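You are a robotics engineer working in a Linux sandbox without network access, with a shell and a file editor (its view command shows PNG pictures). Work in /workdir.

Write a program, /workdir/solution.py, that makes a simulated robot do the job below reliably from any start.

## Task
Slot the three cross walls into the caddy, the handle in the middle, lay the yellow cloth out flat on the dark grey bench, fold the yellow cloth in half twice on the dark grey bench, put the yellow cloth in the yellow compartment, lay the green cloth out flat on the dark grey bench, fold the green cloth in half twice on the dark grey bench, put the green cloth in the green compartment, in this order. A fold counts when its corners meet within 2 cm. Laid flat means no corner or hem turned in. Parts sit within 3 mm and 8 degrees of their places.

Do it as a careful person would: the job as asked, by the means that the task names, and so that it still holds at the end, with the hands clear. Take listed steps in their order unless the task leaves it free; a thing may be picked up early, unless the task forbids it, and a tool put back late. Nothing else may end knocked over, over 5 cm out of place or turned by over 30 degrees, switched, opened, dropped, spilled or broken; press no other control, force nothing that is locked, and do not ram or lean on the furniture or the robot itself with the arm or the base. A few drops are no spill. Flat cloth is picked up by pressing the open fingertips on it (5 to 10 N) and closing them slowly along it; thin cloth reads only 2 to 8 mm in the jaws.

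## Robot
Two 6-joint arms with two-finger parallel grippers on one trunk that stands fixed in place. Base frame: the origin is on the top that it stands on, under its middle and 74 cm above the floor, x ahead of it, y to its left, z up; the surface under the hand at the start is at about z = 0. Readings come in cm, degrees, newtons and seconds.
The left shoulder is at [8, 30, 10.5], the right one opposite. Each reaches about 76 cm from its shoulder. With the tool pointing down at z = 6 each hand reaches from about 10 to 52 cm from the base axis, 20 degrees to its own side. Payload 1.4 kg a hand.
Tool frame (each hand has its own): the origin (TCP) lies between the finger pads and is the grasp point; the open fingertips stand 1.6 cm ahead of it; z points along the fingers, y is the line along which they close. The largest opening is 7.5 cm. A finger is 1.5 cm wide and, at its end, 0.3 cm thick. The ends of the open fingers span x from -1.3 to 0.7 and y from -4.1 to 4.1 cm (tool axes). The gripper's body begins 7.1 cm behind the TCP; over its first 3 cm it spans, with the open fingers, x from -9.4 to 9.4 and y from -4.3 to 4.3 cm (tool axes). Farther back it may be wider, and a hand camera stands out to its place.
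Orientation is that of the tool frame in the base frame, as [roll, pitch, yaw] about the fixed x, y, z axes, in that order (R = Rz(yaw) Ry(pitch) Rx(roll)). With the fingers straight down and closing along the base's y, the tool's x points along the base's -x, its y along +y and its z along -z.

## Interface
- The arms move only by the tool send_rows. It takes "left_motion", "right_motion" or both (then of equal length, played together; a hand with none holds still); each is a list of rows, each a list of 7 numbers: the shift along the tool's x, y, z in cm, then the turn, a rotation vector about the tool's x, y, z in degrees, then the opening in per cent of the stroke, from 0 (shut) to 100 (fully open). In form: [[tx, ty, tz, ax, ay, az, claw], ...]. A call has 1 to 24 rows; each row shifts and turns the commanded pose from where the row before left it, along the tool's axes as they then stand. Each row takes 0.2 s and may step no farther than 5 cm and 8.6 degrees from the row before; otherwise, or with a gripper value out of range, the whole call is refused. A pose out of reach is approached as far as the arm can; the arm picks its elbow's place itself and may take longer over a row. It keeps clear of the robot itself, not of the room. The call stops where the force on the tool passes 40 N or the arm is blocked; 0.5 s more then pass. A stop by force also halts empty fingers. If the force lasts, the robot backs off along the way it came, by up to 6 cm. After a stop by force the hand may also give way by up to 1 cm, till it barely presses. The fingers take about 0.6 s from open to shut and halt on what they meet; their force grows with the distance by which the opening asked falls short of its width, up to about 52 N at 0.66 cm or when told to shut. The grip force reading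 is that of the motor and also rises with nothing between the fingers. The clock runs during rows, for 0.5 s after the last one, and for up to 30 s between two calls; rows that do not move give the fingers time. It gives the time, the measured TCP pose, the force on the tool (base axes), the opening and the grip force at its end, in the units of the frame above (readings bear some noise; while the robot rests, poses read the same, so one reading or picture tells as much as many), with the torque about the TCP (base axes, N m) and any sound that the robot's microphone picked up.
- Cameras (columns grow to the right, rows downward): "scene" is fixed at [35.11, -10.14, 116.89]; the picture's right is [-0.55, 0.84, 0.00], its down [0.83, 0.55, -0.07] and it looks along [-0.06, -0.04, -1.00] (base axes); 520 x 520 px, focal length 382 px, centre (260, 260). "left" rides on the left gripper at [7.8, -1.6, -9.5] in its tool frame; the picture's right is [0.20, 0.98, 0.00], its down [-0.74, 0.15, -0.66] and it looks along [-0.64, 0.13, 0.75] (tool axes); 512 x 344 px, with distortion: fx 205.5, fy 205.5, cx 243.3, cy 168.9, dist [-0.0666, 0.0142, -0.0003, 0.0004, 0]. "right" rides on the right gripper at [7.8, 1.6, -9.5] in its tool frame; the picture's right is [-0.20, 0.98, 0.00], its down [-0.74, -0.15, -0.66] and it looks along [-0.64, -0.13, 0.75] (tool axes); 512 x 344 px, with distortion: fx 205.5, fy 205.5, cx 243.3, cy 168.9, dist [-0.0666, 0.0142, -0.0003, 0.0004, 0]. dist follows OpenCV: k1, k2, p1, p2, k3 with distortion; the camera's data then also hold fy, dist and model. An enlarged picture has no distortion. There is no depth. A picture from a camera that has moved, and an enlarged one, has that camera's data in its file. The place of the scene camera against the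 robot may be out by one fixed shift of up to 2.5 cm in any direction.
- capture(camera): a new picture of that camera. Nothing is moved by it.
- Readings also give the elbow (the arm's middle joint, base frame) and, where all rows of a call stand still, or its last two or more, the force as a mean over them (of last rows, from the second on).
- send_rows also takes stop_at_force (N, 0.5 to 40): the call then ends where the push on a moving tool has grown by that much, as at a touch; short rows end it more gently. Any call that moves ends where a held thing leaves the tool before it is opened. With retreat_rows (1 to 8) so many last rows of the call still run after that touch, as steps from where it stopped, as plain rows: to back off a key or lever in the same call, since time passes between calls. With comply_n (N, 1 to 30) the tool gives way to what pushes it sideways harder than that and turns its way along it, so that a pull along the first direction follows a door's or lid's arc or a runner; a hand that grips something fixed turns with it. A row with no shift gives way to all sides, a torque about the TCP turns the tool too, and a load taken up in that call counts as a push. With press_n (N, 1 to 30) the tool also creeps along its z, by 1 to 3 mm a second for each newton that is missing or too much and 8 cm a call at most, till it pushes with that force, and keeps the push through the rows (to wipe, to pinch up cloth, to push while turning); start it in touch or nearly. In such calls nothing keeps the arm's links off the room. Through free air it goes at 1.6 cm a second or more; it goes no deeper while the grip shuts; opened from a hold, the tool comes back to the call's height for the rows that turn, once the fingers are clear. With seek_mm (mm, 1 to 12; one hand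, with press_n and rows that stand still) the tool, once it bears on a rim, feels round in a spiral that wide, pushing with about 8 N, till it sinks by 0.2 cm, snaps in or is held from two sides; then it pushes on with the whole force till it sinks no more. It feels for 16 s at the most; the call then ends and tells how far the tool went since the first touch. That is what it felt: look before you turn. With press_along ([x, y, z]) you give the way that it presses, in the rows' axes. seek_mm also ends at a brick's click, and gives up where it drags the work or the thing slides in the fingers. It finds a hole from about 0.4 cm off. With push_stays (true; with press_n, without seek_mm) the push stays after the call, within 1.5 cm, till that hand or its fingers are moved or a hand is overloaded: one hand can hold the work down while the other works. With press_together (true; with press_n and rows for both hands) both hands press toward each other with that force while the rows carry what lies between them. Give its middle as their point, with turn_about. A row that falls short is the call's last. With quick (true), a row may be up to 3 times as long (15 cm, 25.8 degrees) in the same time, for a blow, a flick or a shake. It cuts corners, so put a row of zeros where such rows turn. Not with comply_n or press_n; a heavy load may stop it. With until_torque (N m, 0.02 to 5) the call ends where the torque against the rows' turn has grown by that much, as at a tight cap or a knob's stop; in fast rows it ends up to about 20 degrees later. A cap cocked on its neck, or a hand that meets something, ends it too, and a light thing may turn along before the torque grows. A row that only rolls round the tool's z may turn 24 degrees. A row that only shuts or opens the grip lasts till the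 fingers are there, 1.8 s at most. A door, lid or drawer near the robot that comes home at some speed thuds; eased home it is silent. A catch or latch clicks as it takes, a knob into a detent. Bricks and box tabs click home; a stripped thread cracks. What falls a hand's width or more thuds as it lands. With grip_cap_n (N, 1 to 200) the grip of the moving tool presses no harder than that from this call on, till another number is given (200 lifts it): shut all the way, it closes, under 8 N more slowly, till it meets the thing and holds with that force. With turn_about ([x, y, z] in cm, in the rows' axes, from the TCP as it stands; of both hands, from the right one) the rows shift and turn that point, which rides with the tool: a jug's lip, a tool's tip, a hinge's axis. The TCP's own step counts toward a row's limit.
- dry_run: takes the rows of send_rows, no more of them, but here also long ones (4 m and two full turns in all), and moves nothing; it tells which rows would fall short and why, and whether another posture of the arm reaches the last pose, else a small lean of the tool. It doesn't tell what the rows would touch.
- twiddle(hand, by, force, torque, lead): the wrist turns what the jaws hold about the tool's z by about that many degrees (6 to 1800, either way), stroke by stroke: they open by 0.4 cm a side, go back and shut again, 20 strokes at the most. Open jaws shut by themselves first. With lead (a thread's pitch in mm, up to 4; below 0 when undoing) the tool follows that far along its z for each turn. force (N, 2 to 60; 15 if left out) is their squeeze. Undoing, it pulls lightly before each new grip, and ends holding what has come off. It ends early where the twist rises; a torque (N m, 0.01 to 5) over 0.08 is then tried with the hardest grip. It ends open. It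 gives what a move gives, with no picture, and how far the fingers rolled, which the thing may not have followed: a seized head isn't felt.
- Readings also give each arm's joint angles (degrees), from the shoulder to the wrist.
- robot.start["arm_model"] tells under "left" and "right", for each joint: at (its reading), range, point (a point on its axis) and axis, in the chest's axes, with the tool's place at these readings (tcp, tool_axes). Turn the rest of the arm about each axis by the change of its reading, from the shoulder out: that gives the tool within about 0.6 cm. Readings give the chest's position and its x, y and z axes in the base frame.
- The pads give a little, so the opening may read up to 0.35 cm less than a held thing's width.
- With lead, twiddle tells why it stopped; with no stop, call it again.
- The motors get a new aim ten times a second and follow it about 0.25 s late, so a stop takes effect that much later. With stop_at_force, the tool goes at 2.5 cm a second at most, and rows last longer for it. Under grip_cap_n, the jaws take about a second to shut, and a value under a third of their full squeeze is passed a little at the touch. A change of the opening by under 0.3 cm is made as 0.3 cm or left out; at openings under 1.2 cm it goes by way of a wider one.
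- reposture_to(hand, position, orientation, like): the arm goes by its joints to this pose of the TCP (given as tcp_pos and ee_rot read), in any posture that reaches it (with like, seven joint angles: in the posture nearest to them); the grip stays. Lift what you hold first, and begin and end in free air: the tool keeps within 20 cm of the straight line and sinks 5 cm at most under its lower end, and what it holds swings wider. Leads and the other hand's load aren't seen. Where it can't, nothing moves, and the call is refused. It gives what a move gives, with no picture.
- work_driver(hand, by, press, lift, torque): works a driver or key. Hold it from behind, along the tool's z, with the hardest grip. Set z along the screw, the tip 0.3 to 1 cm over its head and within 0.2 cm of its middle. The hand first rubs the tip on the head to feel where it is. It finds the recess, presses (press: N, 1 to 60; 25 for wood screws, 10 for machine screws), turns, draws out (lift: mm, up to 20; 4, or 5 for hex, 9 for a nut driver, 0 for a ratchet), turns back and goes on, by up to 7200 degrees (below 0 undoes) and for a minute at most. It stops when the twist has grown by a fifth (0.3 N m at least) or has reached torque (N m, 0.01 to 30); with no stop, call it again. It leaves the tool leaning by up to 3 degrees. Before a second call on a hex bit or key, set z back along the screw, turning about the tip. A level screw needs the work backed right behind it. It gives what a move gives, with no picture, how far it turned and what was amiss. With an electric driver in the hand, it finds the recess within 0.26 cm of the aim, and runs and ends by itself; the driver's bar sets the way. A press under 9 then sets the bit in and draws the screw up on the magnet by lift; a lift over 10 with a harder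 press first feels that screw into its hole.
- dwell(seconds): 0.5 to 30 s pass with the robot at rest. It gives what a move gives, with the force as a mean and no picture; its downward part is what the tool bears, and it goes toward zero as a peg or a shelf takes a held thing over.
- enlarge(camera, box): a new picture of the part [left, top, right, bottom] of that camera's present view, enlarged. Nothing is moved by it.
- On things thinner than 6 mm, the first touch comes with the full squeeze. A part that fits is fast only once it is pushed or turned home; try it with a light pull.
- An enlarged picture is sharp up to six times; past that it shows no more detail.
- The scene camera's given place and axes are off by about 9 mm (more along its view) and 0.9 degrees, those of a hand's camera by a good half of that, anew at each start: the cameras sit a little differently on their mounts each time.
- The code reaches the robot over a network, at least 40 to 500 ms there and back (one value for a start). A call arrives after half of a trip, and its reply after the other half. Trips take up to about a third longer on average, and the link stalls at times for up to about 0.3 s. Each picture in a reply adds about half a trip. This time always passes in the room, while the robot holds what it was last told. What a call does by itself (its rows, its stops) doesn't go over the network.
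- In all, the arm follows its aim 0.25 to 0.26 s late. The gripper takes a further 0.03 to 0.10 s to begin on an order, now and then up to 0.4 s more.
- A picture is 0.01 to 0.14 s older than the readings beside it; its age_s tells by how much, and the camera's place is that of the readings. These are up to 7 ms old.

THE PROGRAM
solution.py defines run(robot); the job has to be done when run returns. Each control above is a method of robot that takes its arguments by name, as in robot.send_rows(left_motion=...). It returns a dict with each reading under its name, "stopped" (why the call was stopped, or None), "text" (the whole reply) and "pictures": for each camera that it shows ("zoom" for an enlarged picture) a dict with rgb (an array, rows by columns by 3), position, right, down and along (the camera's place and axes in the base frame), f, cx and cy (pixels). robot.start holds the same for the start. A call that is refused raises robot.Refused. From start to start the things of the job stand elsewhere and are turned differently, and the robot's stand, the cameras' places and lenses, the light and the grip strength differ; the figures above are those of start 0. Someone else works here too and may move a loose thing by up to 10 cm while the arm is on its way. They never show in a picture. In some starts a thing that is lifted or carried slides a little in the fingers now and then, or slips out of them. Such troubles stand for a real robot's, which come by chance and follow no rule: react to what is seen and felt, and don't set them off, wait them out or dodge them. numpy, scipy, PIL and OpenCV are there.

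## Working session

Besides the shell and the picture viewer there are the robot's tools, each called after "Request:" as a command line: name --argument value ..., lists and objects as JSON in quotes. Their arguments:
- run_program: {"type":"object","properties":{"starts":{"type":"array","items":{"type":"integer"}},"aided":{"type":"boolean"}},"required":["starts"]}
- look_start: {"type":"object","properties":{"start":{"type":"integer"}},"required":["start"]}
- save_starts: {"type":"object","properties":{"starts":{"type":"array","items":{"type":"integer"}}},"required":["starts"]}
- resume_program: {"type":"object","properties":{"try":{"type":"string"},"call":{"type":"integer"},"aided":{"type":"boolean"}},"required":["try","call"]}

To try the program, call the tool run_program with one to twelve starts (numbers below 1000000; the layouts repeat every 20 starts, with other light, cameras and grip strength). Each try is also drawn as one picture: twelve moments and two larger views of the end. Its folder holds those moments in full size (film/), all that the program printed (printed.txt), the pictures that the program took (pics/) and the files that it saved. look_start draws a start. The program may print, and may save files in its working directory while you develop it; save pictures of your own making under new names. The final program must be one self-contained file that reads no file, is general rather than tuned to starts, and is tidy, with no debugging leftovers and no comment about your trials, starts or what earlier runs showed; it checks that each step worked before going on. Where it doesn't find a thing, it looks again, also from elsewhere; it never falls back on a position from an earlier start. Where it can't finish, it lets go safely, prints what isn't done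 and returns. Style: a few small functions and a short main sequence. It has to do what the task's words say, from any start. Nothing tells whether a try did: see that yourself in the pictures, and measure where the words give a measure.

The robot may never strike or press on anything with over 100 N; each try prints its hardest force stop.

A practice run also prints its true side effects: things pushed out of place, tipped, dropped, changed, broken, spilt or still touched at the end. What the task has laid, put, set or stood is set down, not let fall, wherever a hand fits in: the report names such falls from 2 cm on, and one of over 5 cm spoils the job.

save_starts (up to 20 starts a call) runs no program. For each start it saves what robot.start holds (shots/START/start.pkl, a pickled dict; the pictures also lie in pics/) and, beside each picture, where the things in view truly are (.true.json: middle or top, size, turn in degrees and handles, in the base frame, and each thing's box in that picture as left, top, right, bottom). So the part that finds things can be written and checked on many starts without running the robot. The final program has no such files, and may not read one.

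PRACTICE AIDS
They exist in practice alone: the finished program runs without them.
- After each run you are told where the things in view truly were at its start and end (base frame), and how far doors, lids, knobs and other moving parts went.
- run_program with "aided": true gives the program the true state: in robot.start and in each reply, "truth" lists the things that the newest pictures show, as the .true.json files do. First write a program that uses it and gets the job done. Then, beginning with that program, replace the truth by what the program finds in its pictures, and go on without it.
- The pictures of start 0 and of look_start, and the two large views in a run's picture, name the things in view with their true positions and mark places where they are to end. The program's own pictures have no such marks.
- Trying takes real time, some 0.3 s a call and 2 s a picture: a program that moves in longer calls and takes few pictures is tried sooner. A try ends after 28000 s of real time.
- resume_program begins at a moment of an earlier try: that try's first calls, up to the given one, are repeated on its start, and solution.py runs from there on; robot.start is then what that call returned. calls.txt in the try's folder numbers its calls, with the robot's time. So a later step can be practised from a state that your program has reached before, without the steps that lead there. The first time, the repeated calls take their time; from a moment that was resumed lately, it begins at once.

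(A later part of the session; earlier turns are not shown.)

Request:
run_program --starts '[184,185,186,187,188,189,190,191,192,193,194,195]' --aided true

```text
start 184: the program ran to its end; ended at 692 s after 388 calls; force stops 0; side effects: none; picture: runs/084_start184/film.png
truly, at the start (base frame, cm): end wall middle [25.0, -26.5, 2.3], turned -143.0 degrees; handle wall middle [23.1, -24.0, 3.6], turned -143.0 degrees; end wall middle [21.2, -21.4, 2.3], turned -143.0 degrees; yellow cloth middle [36.0, -59.9, 0.1], its own corners [[51.4, -73.6, 0.1], [49.8, -45.5, 0.1], [21.4, -46.7, 0.1], [23.1, -74.8, 0.3]], 100% lying open; yellow compartment top [35.4, 5.5, 0.5], turned 90.0 degrees; green cloth middle [8.8, -65.7, 0.1], its own corners [[23.9, -79.7, 0.1], [22.9, -51.7, 0.2], [-5.5, -52.2, 0.1], [-4.4, -80.3, 0.1]], 100% lying open; green compartment top [16.6, 5.5, 0.5], turned 90.0 degrees; wall rest middle [23.1, -24.0, 0.8], turned 127.0 degrees; cloth caddy middle [26.0, 5.5, 2.0], turned 90.0 degrees
truly, at the end (base frame, cm): end wall middle [44.8, 5.6, 2.3], turned -90.0 degrees; handle wall middle [26.0, 5.7, 3.6], turned -90.0 degrees; end wall middle [7.2, 5.5, 2.3], turned -90.0 degrees; yellow cloth middle [35.7, 3.0, 1.2], its own corners [[43.1, -3.5, 2.4], [40.0, -3.5, 4.7], [42.4, -1.5, 1.0], [43.5, -0.9, 0.6]], 29% lying open; dark grey bench top [13.5, -29.0, 0.0], turned 90.0 degrees; yellow compartment top [35.4, 5.6, 0.5], turned 90.0 degrees; green cloth middle [8.8, -65.7, 0.0], its own corners [[23.9, -79.7, 0.1], [22.8, -51.6, 0.1], [-5.5, -52.2, 0.1], [-4.4, -80.3, 0.1]], 100% lying open; green compartment top [16.6, 5.6, 0.5], turned 90.0 degrees; cloth caddy middle [26.0, 5.6, 2.0], turned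 90.0 degrees; wall rest middle [-11.1, -40.6, 0.8], turned -90.0 degrees; wipes carton middle [-13.0, 24.0, 5.5], turned 86.0 degrees
All done.

start 185: the program ran to its end; ended at 488 s after 282 calls; force stops 0; side effects: none; picture: runs/084_start185/film.png
truly, at the start (base frame, cm): end wall middle [32.7, -21.4, 2.3], turned -143.0 degrees; handle wall middle [30.7, -18.9, 3.6], turned -143.0 degrees; end wall middle [28.8, -16.3, 2.3], turned -143.0 degrees; yellow cloth middle [34.2, -58.8, 0.0], its own corners [[49.8, -72.3, 0.1], [47.8, -44.3, 0.1], [19.5, -45.8, 0.1], [21.5, -73.8, 0.1]], 100% lying open; dark grey bench top [13.5, -29.0, 0.0], turned 90.0 degrees; yellow compartment top [35.4, 5.5, 0.5], turned 90.0 degrees; green cloth middle [7.6, -63.2, 0.1], its own corners [[24.2, -75.3, 0.1], [19.9, -47.5, 0.2], [-8.2, -51.5, 0.1], [-3.8, -79.3, 0.1]], 100% lying open; green compartment top [16.6, 5.5, 0.5], turned 90.0 degrees; wall rest middle [30.7, -18.9, 0.8], turned 127.0 degrees; cloth caddy middle [26.0, 5.5, 2.0], turned 90.0 degrees
truly, at the end (base frame, cm): end wall middle [44.7, 5.5, 2.3], turned -90.0 degrees; handle wall middle [26.0, 5.6, 3.6], turned -90.0 degrees; end wall middle [7.1, 5.5, 2.3], turned -90.0 degrees; yellow cloth middle [35.0, 5.3, 0.9], its own corners [[41.4, -2.0, 0.9], [41.3, -1.7, 1.0], [41.0, -1.4, 1.3], [40.8, -1.2, 0.6]], 27% lying open; dark grey bench top [13.5, -29.0, 0.0], turned 90.0 degrees; yellow compartment top [35.3, 5.5, 0.5], turned 90.0 degrees; green cloth middle [7.6, -63.2, 0.0], its own corners [[24.3, -75.3, 0.1], [19.9, -47.5, 0.1], [-8.2, -51.5, 0.1], [-3.8, -79.3, 0.1]], 100% lying open; green compartment top [16.5, 5.5, 0.5], turned 90.0 degrees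; cloth caddy middle [25.9, 5.5, 2.0], turned 90.0 degrees; wall rest middle [-10.2, -40.6, 0.8], turned -90.0 degrees
All done.

start 186: the program ran to its end; ended at 610 s after 355 calls; force stops 0; side effects: none; picture: runs/084_start186/film.png
truly, at the start (base frame, cm): end wall middle [26.0, -22.8, 2.3], turned 165.0 degrees; handle wall middle [26.8, -19.7, 3.6], turned 165.0 degrees; end wall middle [27.6, -16.6, 2.3], turned 165.0 degrees; yellow cloth middle [35.5, -66.4, 0.0], its own corners [[47.2, -83.4, 0.1], [52.4, -55.7, 0.1], [24.5, -50.1, 0.1], [19.4, -77.7, 0.1]], 100% lying open; dark grey bench top [13.5, -29.0, 0.0], turned 90.0 degrees; yellow compartment top [35.4, 5.5, 0.5], turned 90.0 degrees; green cloth middle [9.3, -65.5, 0.1], its own corners [[21.0, -82.5, 0.1], [26.2, -54.8, 0.1], [-1.6, -49.2, 0.1], [-6.8, -76.8, 0.1]], 100% lying open; green compartment top [16.6, 5.5, 0.5], turned 90.0 degrees; wall rest middle [26.8, -19.7, 0.8], turned 75.0 degrees; cloth caddy middle [26.0, 5.5, 2.0], turned 90.0 degrees
truly, at the end (base frame, cm): end wall middle [44.7, 5.2, 2.3], turned -91.0 degrees; handle wall middle [26.0, 5.6, 3.6], turned -91.0 degrees; end wall middle [7.1, 6.1, 2.3], turned -91.0 degrees; yellow cloth middle [35.2, 5.1, 0.9], its own corners [[42.3, -1.8, 0.7], [41.7, -1.8, 0.7], [41.2, -1.1, 1.2], [41.8, -0.9, 0.6]], 27% lying open; dark grey bench top [13.5, -29.0, 0.0], turned 90.0 degrees; yellow compartment top [35.3, 5.5, 0.5], turned 89.0 degrees; green cloth middle [9.3, -65.5, 0.0], its own corners [[21.1, -82.5, 0.1], [26.1, -54.7, 0.1], [-1.6, -49.2, 0.1], [-6.8, -76.8, 0.1]], 100% lying open; green compartment top [16.5, 5.9, 0.5], turned 89.0 degrees; cloth caddy middle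 [25.9, 5.7, 2.0], turned 89.0 degrees; wall rest middle [-9.3, -40.5, 0.8], turned -121.0 degrees
All done.

start 187: the program ran to its end; ended at 663 s after 362 calls; force stops 0; side effects: none; picture: runs/084_start187/film.png
truly, at the start (base frame, cm): end wall middle [27.3, -17.7, 2.3], turned -145.0 degrees; handle wall middle [25.5, -15.1, 3.6], turned -145.0 degrees; end wall middle [23.7, -12.5, 2.3], turned -145.0 degrees; yellow cloth middle [35.9, -66.9, 0.1], its own corners [[48.9, -82.9, 0.1], [51.8, -54.9, 0.1], [23.7, -51.5, 0.1], [20.8, -79.5, 0.3]], 100% lying open; dark grey bench top [13.5, -29.0, 0.0], turned 90.0 degrees; yellow compartment top [35.4, 5.5, 0.5], turned 90.0 degrees; green cloth middle [10.4, -60.7, 0.1], its own corners [[24.0, -76.2, 0.1], [25.9, -48.1, 0.1], [-2.4, -45.8, 0.1], [-4.2, -73.8, 0.1]], 100% lying open; green compartment top [16.6, 5.5, 0.5], turned 90.0 degrees; wall rest middle [25.5, -15.1, 0.8], turned 125.0 degrees; cloth caddy middle [26.0, 5.5, 2.0], turned 90.0 degrees
truly, at the end (base frame, cm): end wall middle [44.7, 5.3, 2.3], turned -91.0 degrees; handle wall middle [25.9, 5.6, 3.6], turned -91.0 degrees; end wall middle [7.1, 5.8, 2.3], turned -91.0 degrees; yellow cloth middle [35.0, 4.7, 0.9], its own corners [[41.1, -3.2, 0.7], [40.8, -3.2, 1.3], [40.9, -1.7, 1.2], [40.7, -1.7, 0.6]], 28% lying open; dark grey bench top [13.5, -29.0, 0.0], turned 90.0 degrees; yellow compartment top [35.3, 5.4, 0.5], turned 89.0 degrees; green cloth middle [10.4, -60.6, 0.0], its own corners [[24.1, -76.1, 0.1], [25.8, -48.0, 0.1], [-2.4, -45.8, 0.1], [-4.2, -73.9, 0.1]], 100% lying open; green compartment top [16.5, 5.6, 0.5], turned 89.0 degrees; cloth caddy middle [25.9, 5.5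, 2.0], turned 89.0 degrees; wall rest middle [-10.5, -40.6, 0.8], turned -91.0 degrees
All done.

start 188: the program ran to its end; ended at 590 s after 341 calls; force stops 0; side effects: none; picture: runs/084_start188/film.png
truly, at the start (base frame, cm): end wall middle [22.8, -17.9, 2.3], turned -157.0 degrees; handle wall middle [21.5, -15.0, 3.6], turned -157.0 degrees; end wall middle [20.3, -12.0, 2.3], turned -157.0 degrees; yellow cloth middle [38.1, -58.9, 0.0], its own corners [[50.6, -75.3, 0.1], [53.5, -47.5, -2.2], [26.4, -43.1, 0.1], [22.6, -71.0, 0.1]], 100% lying open; dark grey bench top [13.5, -29.0, 0.0], turned 90.0 degrees; yellow compartment top [35.4, 5.5, 0.5], turned 90.0 degrees; green cloth middle [11.3, -68.4, 0.1], its own corners [[24.4, -84.3, 0.1], [27.2, -56.3, 0.1], [-1.0, -53.1, 0.1], [-3.7, -81.1, 0.1]], 100% lying open; green compartment top [16.6, 5.5, 0.5], turned 90.0 degrees; wall rest middle [21.5, -15.0, 0.8], turned 113.0 degrees; cloth caddy middle [26.0, 5.5, 2.0], turned 90.0 degrees
truly, at the end (base frame, cm): end wall middle [7.1, 5.5, 2.3], turned -90.0 degrees; handle wall middle [25.8, 5.4, 3.6], turned -90.0 degrees; end wall middle [44.6, 5.5, 2.3], turned -90.0 degrees; yellow cloth middle [35.2, 5.0, 0.9], its own corners [[41.3, -2.8, 0.7], [41.5, -2.4, 0.7], [41.0, -1.8, 1.7], [40.5, -1.8, 0.6]], 28% lying open; dark grey bench top [13.5, -29.0, 0.0], turned 90.0 degrees; yellow compartment top [35.2, 5.5, 0.5], turned 90.0 degrees; green cloth middle [11.3, -68.4, 0.0], its own corners [[24.4, -84.3, 0.1], [27.1, -56.3, 0.1], [-1.0, -53.1, 0.1], [-3.7, -81.1, 0.1]], 100% lying open; green compartment top [16.4, 5.5, 0.5], turned 90.0 degrees; cloth caddy middle [25.8, 5.5, 2.0], turned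 90.0 degrees; wall rest middle [-9.6, -40.3, 0.8], turned -91.0 degrees
All done.

start 189: the program ran to its end; ended at 669 s after 314 calls; force stops 0; side effects: none; picture: runs/084_start189/film.png
truly, at the start (base frame, cm): end wall middle [23.6, -17.8, 2.3], turned -176.0 degrees; handle wall middle [23.4, -14.6, 3.6], turned -176.0 degrees; end wall middle [23.2, -11.4, 2.3], turned -176.0 degrees; yellow cloth middle [38.0, -60.6, 0.0], its own corners [[48.3, -78.5, 0.1], [53.4, -51.4, -3.7], [28.5, -43.4, 0.1], [21.0, -70.5, 0.1]], 100% lying open; dark grey bench top [13.5, -29.0, 0.0], turned 90.0 degrees; yellow compartment top [35.4, 5.5, 0.5], turned 90.0 degrees; green cloth middle [13.1, -61.0, 0.1], its own corners [[27.7, -75.6, 0.1], [27.8, -47.5, 0.2], [-0.6, -46.9, 0.1], [-0.7, -75.0, 0.1]], 100% lying open; green compartment top [16.6, 5.5, 0.5], turned 90.0 degrees; wall rest middle [23.4, -14.6, 0.8], turned 94.0 degrees; cloth caddy middle [26.0, 5.5, 2.0], turned 90.0 degrees
truly, at the end (base frame, cm): end wall middle [44.7, 5.6, 2.3], turned -90.0 degrees; handle wall middle [25.9, 5.4, 3.6], turned -90.0 degrees; end wall middle [7.1, 5.5, 2.3], turned -90.0 degrees; yellow cloth middle [34.8, 4.9, 0.9], its own corners [[40.6, -2.9, 0.8], [41.1, -2.6, 0.8], [41.2, -1.7, 1.3], [40.2, -1.7, 0.6]], 29% lying open; dark grey bench top [13.5, -29.0, 0.0], turned 90.0 degrees; yellow compartment top [35.3, 5.5, 0.5], turned 90.0 degrees; green cloth middle [13.1, -61.0, 0.0], its own corners [[27.7, -75.6, 0.1], [27.7, -47.4, 0.1], [-0.6, -46.9, 0.1], [-0.7, -75.0, 0.1]], 100% lying open; green compartment top [16.5, 5.5, 0.5], turned 90.0 degrees; cloth caddy middle [25.9, 5.5, 2.0], turned 90.0 degrees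; wall rest middle [-10.3, -40.9, 0.8], turned -90.0 degrees
All done.

start 190: the program ran to its end; ended at 628 s after 312 calls; force stops 0; side effects: none; picture: runs/084_start190/film.png
truly, at the start (base frame, cm): end wall middle [29.4, -23.1, 2.3], turned 174.0 degrees; handle wall middle [29.7, -19.9, 3.6], turned 174.0 degrees; end wall middle [30.1, -16.8, 2.3], turned 174.0 degrees; yellow cloth middle [39.0, -66.0, 0.0], its own corners [[52.2, -81.9, 0.1], [53.2, -54.0, -3.0], [26.7, -50.7, 0.1], [24.0, -78.7, 0.3]], 100% lying open; dark grey bench top [13.5, -29.0, 0.0], turned 90.0 degrees; yellow compartment top [35.4, 5.5, 0.5], turned 90.0 degrees; green cloth middle [12.1, -60.5, 0.1], its own corners [[24.0, -77.3, 0.2], [28.8, -49.6, 0.1], [1.0, -44.3, 0.1], [-3.8, -72.0, 0.1]], 100% lying open; green compartment top [16.6, 5.5, 0.5], turned 90.0 degrees; wall rest middle [29.7, -19.9, 0.8], turned 84.0 degrees; cloth caddy middle [26.0, 5.5, 2.0], turned 90.0 degrees
truly, at the end (base frame, cm): end wall middle [44.8, 5.6, 2.3], turned -90.0 degrees; handle wall middle [26.0, 5.5, 3.6], turned -90.0 degrees; end wall middle [7.2, 5.5, 2.3], turned -90.0 degrees; yellow cloth middle [35.0, 5.1, 0.9], its own corners [[41.4, -2.2, 0.7], [41.3, -2.1, 0.8], [40.9, -1.4, 0.9], [40.9, -1.4, 0.6]], 27% lying open; dark grey bench top [13.5, -29.0, 0.0], turned 90.0 degrees; yellow compartment top [35.4, 5.6, 0.5], turned 90.0 degrees; green cloth middle [12.1, -60.5, 0.0], its own corners [[24.1, -77.3, 0.1], [28.8, -49.6, 0.1], [1.0, -44.3, 0.1], [-3.8, -72.0, 0.1]], 100% lying open; green compartment top [16.6, 5.5, 0.5], turned 90.0 degrees; cloth caddy middle [26.0, 5.5, 2.0], turned 90.0 degrees; wall rest middle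 [-10.0, -40.3, 0.8], turned -90.0 degrees; wipes carton middle [-13.0, 24.0, 5.5], turned 86.0 degrees
All done.

start 191: the program ran to its end; ended at 567 s after 331 calls; force stops 0; side effects: none; picture: runs/084_start191/film.png
truly, at the start (base frame, cm): end wall middle [31.4, -20.7, 2.3], turned 176.0 degrees; handle wall middle [31.6, -17.5, 3.6], turned 176.0 degrees; end wall middle [31.8, -14.3, 2.3], turned 176.0 degrees; yellow cloth middle [44.3, -66.8, 0.0], its own corners [[59.3, -79.3, -3.2], [57.0, -51.4, 0.1], [28.8, -54.8, 0.1], [32.7, -82.7, 0.1]], 100% lying open; dark grey bench top [18.5, -29.0, 0.0], turned 90.0 degrees; yellow compartment top [40.4, 5.5, 0.5], turned 90.0 degrees; green cloth middle [16.2, -71.2, 0.1], its own corners [[34.1, -81.5, 0.3], [26.8, -54.3, 0.1], [-0.8, -61.3, 0.1], [6.6, -88.4, 0.1]], 100% lying open; green compartment top [21.6, 5.5, 0.5], turned 90.0 degrees; wall rest middle [31.6, -17.5, 0.8], turned 86.0 degrees; cloth caddy middle [31.0, 5.5, 2.0], turned 90.0 degrees
truly, at the end (base frame, cm): end wall middle [49.6, 5.6, 2.3], turned -90.0 degrees; handle wall middle [30.8, 5.6, 3.6], turned -90.0 degrees; end wall middle [12.1, 5.7, 2.3], turned -90.0 degrees; yellow cloth middle [40.1, 5.4, 0.9], its own corners [[46.3, -2.2, 0.7], [46.4, -1.9, 1.6], [46.4, -0.7, 1.7], [45.8, -0.9, 0.6]], 28% lying open; dark grey bench top [18.5, -29.0, 0.0], turned 90.0 degrees; yellow compartment top [40.2, 5.5, 0.5], turned 90.0 degrees; green cloth middle [16.2, -71.2, 0.0], its own corners [[34.1, -81.5, 0.1], [26.7, -54.3, 0.1], [-0.8, -61.3, 0.1], [6.6, -88.4, 0.1]], 100% lying open; green compartment top [21.4, 5.6, 0.5], turned 90.0 degrees; cloth caddy middle [30.8, 5.5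, 2.0], turned 90.0 degrees; wall rest middle [-10.7, -40.1, 0.8], turned -91.0 degrees; wipes carton middle [-8.0, 24.0, 5.5], turned 86.0 degrees
All done.

start 192: the program ran to its end; ended at 551 s after 305 calls; force stops 0; side effects: none; picture: runs/084_start192/film.png
truly, at the start (base frame, cm): end wall middle [31.0, -28.2, 2.3], turned -157.0 degrees; handle wall middle [29.8, -25.2, 3.6], turned -157.0 degrees; end wall middle [28.6, -22.3, 2.3], turned -157.0 degrees; yellow cloth middle [34.8, -60.8, 0.1], its own corners [[50.5, -73.8, 0.1], [48.0, -45.9, 0.1], [19.7, -48.5, 0.1], [22.5, -75.9, 0.3]], 100% lying open; dark grey bench top [13.5, -29.0, 0.0], turned 90.0 degrees; yellow compartment top [35.4, 5.5, 0.5], turned 90.0 degrees; green cloth middle [12.9, -63.9, 1.2], its own corners [[7.0, -74.7, 0.2], [21.0, -71.8, 0.1], [21.6, -55.2, 0.1], [2.6, -53.2, 0.1]], 43% lying open; green compartment top [16.6, 5.5, 0.5], turned 90.0 degrees; wall rest middle [29.8, -25.2, 0.8], turned 113.0 degrees; cloth caddy middle [26.0, 5.5, 2.0], turned 90.0 degrees
truly, at the end (base frame, cm): end wall middle [44.8, 5.5, 2.3], turned -90.0 degrees; handle wall middle [26.0, 5.4, 3.6], turned -90.0 degrees; end wall middle [7.2, 5.5, 2.3], turned -90.0 degrees; yellow cloth middle [35.1, 5.4, 0.9], its own corners [[39.8, -2.1, 0.7], [40.0, -3.6, 2.4], [42.4, -1.2, 1.4], [39.5, -0.6, 0.6]], 31% lying open; dark grey bench top [13.5, -29.0, 0.0], turned 90.0 degrees; yellow compartment top [35.4, 5.5, 0.5], turned 90.0 degrees; green cloth middle [12.9, -63.8, 1.2], its own corners [[7.0, -74.7, 0.2], [21.0, -71.8, 0.1], [21.4, -54.6, 0.1], [2.6, -53.2, 0.1]], 44% lying open; green compartment top [16.6, 5.5, 0.5], turned 90.0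 degrees; cloth caddy middle [26.0, 5.5, 2.0], turned 90.0 degrees; wall rest middle [-10.2, -40.7, 0.8], turned -91.0 degrees
All done.

start 193: the program ran to its end; ended at 578 s after 355 calls; force stops 0; side effects: none; picture: runs/084_start193/film.png
truly, at the start (base frame, cm): end wall middle [30.5, -18.9, 2.3], turned -151.0 degrees; handle wall middle [29.0, -16.1, 3.6], turned -151.0 degrees; end wall middle [27.4, -13.2, 2.3], turned -151.0 degrees; yellow cloth middle [39.6, -58.9, 0.1], its own corners [[54.4, -73.1, 0.1], [53.8, -45.0, 0.1], [25.4, -45.5, 0.1], [26.1, -72.8, 0.3]], 100% lying open; dark grey bench top [18.5, -29.0, 0.0], turned 90.0 degrees; yellow compartment top [40.4, 5.5, 0.5], turned 90.0 degrees; green cloth middle [17.9, -63.9, 1.2], its own corners [[12.0, -74.7, 0.2], [26.0, -71.8, 0.1], [26.5, -55.1, 0.1], [7.6, -53.2, 0.1]], 43% lying open; green compartment top [21.6, 5.5, 0.5], turned 90.0 degrees; wall rest middle [29.0, -16.1, 0.8], turned 119.0 degrees; cloth caddy middle [31.0, 5.5, 2.0], turned 90.0 degrees
truly, at the end (base frame, cm): end wall middle [49.9, 5.3, 2.3], turned -90.0 degrees; handle wall middle [31.1, 5.5, 3.6], turned -90.0 degrees; end wall middle [12.3, 5.6, 2.3], turned -90.0 degrees; yellow cloth middle [39.9, 5.1, 0.9], its own corners [[46.4, -2.6, 0.7], [46.1, -2.4, 1.2], [45.6, -1.6, 1.5], [45.8, -1.5, 0.6]], 27% lying open; dark grey bench top [18.5, -29.0, 0.0], turned 90.0 degrees; yellow compartment top [40.5, 5.5, 0.5], turned 90.0 degrees; green cloth middle [17.9, -63.8, 1.2], its own corners [[12.0, -74.7, 0.2], [26.1, -71.9, 0.1], [26.2, -54.1, 0.1], [7.5, -53.1, 0.1]], 45% lying open; green compartment top [21.7, 5.6, 0.5], turned 90.0 degrees; cloth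 caddy middle [31.1, 5.5, 2.0], turned 90.0 degrees; wall rest middle [-10.6, -40.4, 0.8], turned -91.0 degrees; wipes carton middle [-8.0, 24.0, 5.5], turned 86.0 degrees
All done.

start 194: the program ran to its end; ended at 503 s after 300 calls; force stops 0; side effects: none; picture: runs/084_start194/film.png
truly, at the start (base frame, cm): end wall middle [27.7, -18.9, 2.3], turned -152.0 degrees; handle wall middle [26.2, -16.1, 3.6], turned -152.0 degrees; end wall middle [24.7, -13.3, 2.3], turned -152.0 degrees; yellow cloth middle [38.1, -68.7, 0.0], its own corners [[53.0, -83.0, -0.1], [52.4, -54.8, 0.1], [24.0, -55.0, 0.1], [24.7, -83.1, 0.3]], 100% lying open; dark grey bench top [13.5, -29.0, 0.0], turned 90.0 degrees; yellow compartment top [35.4, 5.5, 0.5], turned 90.0 degrees; green cloth middle [13.0, -62.0, 0.1], its own corners [[28.6, -75.5, 0.1], [26.6, -47.4, 0.1], [-1.8, -49.0, 0.1], [0.3, -77.1, 0.1]], 100% lying open; green compartment top [16.6, 5.5, 0.5], turned 90.0 degrees; wall rest middle [26.2, -16.1, 0.8], turned 118.0 degrees; cloth caddy middle [26.0, 5.5, 2.0], turned 90.0 degrees
truly, at the end (base frame, cm): end wall middle [44.7, 5.4, 2.3], turned -90.0 degrees; handle wall middle [25.9, 5.6, 3.6], turned -90.0 degrees; end wall middle [7.1, 5.5, 2.3], turned -90.0 degrees; yellow cloth middle [34.8, 5.2, 0.8], its own corners [[41.5, -2.4, 0.7], [40.7, -2.2, 1.1], [40.5, -1.5, 1.7], [40.8, -1.7, 0.6]], 28% lying open; dark grey bench top [13.5, -29.0, 0.0], turned 90.0 degrees; yellow compartment top [35.3, 5.5, 0.5], turned 90.0 degrees; green cloth middle [13.0, -61.9, 0.0], its own corners [[28.7, -75.2, 0.1], [26.3, -47.2, 0.1], [-1.8, -49.0, 0.1], [0.4, -77.1, 0.1]], 100% lying open; green compartment top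 [16.5, 5.6, 0.5], turned 90.0 degrees; cloth caddy middle [25.9, 5.5, 2.0], turned 90.0 degrees; wall rest middle [-11.3, -40.0, 0.8], turned -91.0 degrees; wipes carton middle [-13.0, 24.0, 5.5], turned 86.0 degrees
All done.

start 195: the program ran to its end; ended at 556 s after 315 calls; force stops 0; side effects: none; picture: runs/084_start195/film.png
truly, at the start (base frame, cm): end wall middle [33.8, -19.9, 2.3], turned -171.0 degrees; handle wall middle [33.3, -16.8, 3.6], turned -171.0 degrees; end wall middle [32.8, -13.6, 2.3], turned -171.0 degrees; yellow cloth middle [41.2, -69.5, 0.1], its own corners [[56.9, -82.9, 0.1], [54.7, -54.8, 0.1], [26.4, -56.6, 0.1], [28.6, -84.6, 0.3]], 100% lying open; yellow compartment top [40.4, 5.5, 0.5], turned 90.0 degrees; green cloth middle [10.8, -62.6, 0.0], its own corners [[18.2, -81.9, 0.1], [29.6, -56.2, 0.1], [3.9, -44.2, 0.1], [-7.5, -70.0, 0.1]], 100% lying open; green compartment top [21.6, 5.5, 0.5], turned 90.0 degrees; wall rest middle [33.3, -16.8, 0.8], turned 99.0 degrees; cloth caddy middle [31.0, 5.5, 2.0], turned 90.0 degrees
truly, at the end (base frame, cm): end wall middle [49.6, 5.6, 2.3], turned -90.0 degrees; handle wall middle [30.8, 5.5, 3.6], turned -90.0 degrees; end wall middle [12.0, 5.5, 2.3], turned -90.0 degrees; yellow cloth middle [39.7, 5.3, 0.9], its own corners [[45.5, -2.5, 0.7], [45.8, -2.2, 0.7], [45.8, -1.4, 1.5], [44.9, -1.5, 0.6]], 28% lying open; dark grey bench top [18.5, -29.0, 0.0], turned 90.0 degrees; yellow compartment top [40.2, 5.6, 0.5], turned 90.0 degrees; green cloth middle [10.7, -62.6, 0.0], its own corners [[18.2, -81.9, 0.1], [29.6, -56.1, 0.1], [3.9, -44.2, 0.1], [-7.5, -70.0, 0.1]], 100% lying open; green compartment top [21.4, 5.6, 0.5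], turned 90.0 degrees; cloth caddy middle [30.8, 5.6, 2.0], turned 90.0 degrees; wall rest middle [-10.7, -40.2, 0.8], turned -91.0 degrees; wipes carton middle [-8.0, 24.0, 5.5], turned 86.0 degrees
All done.
```

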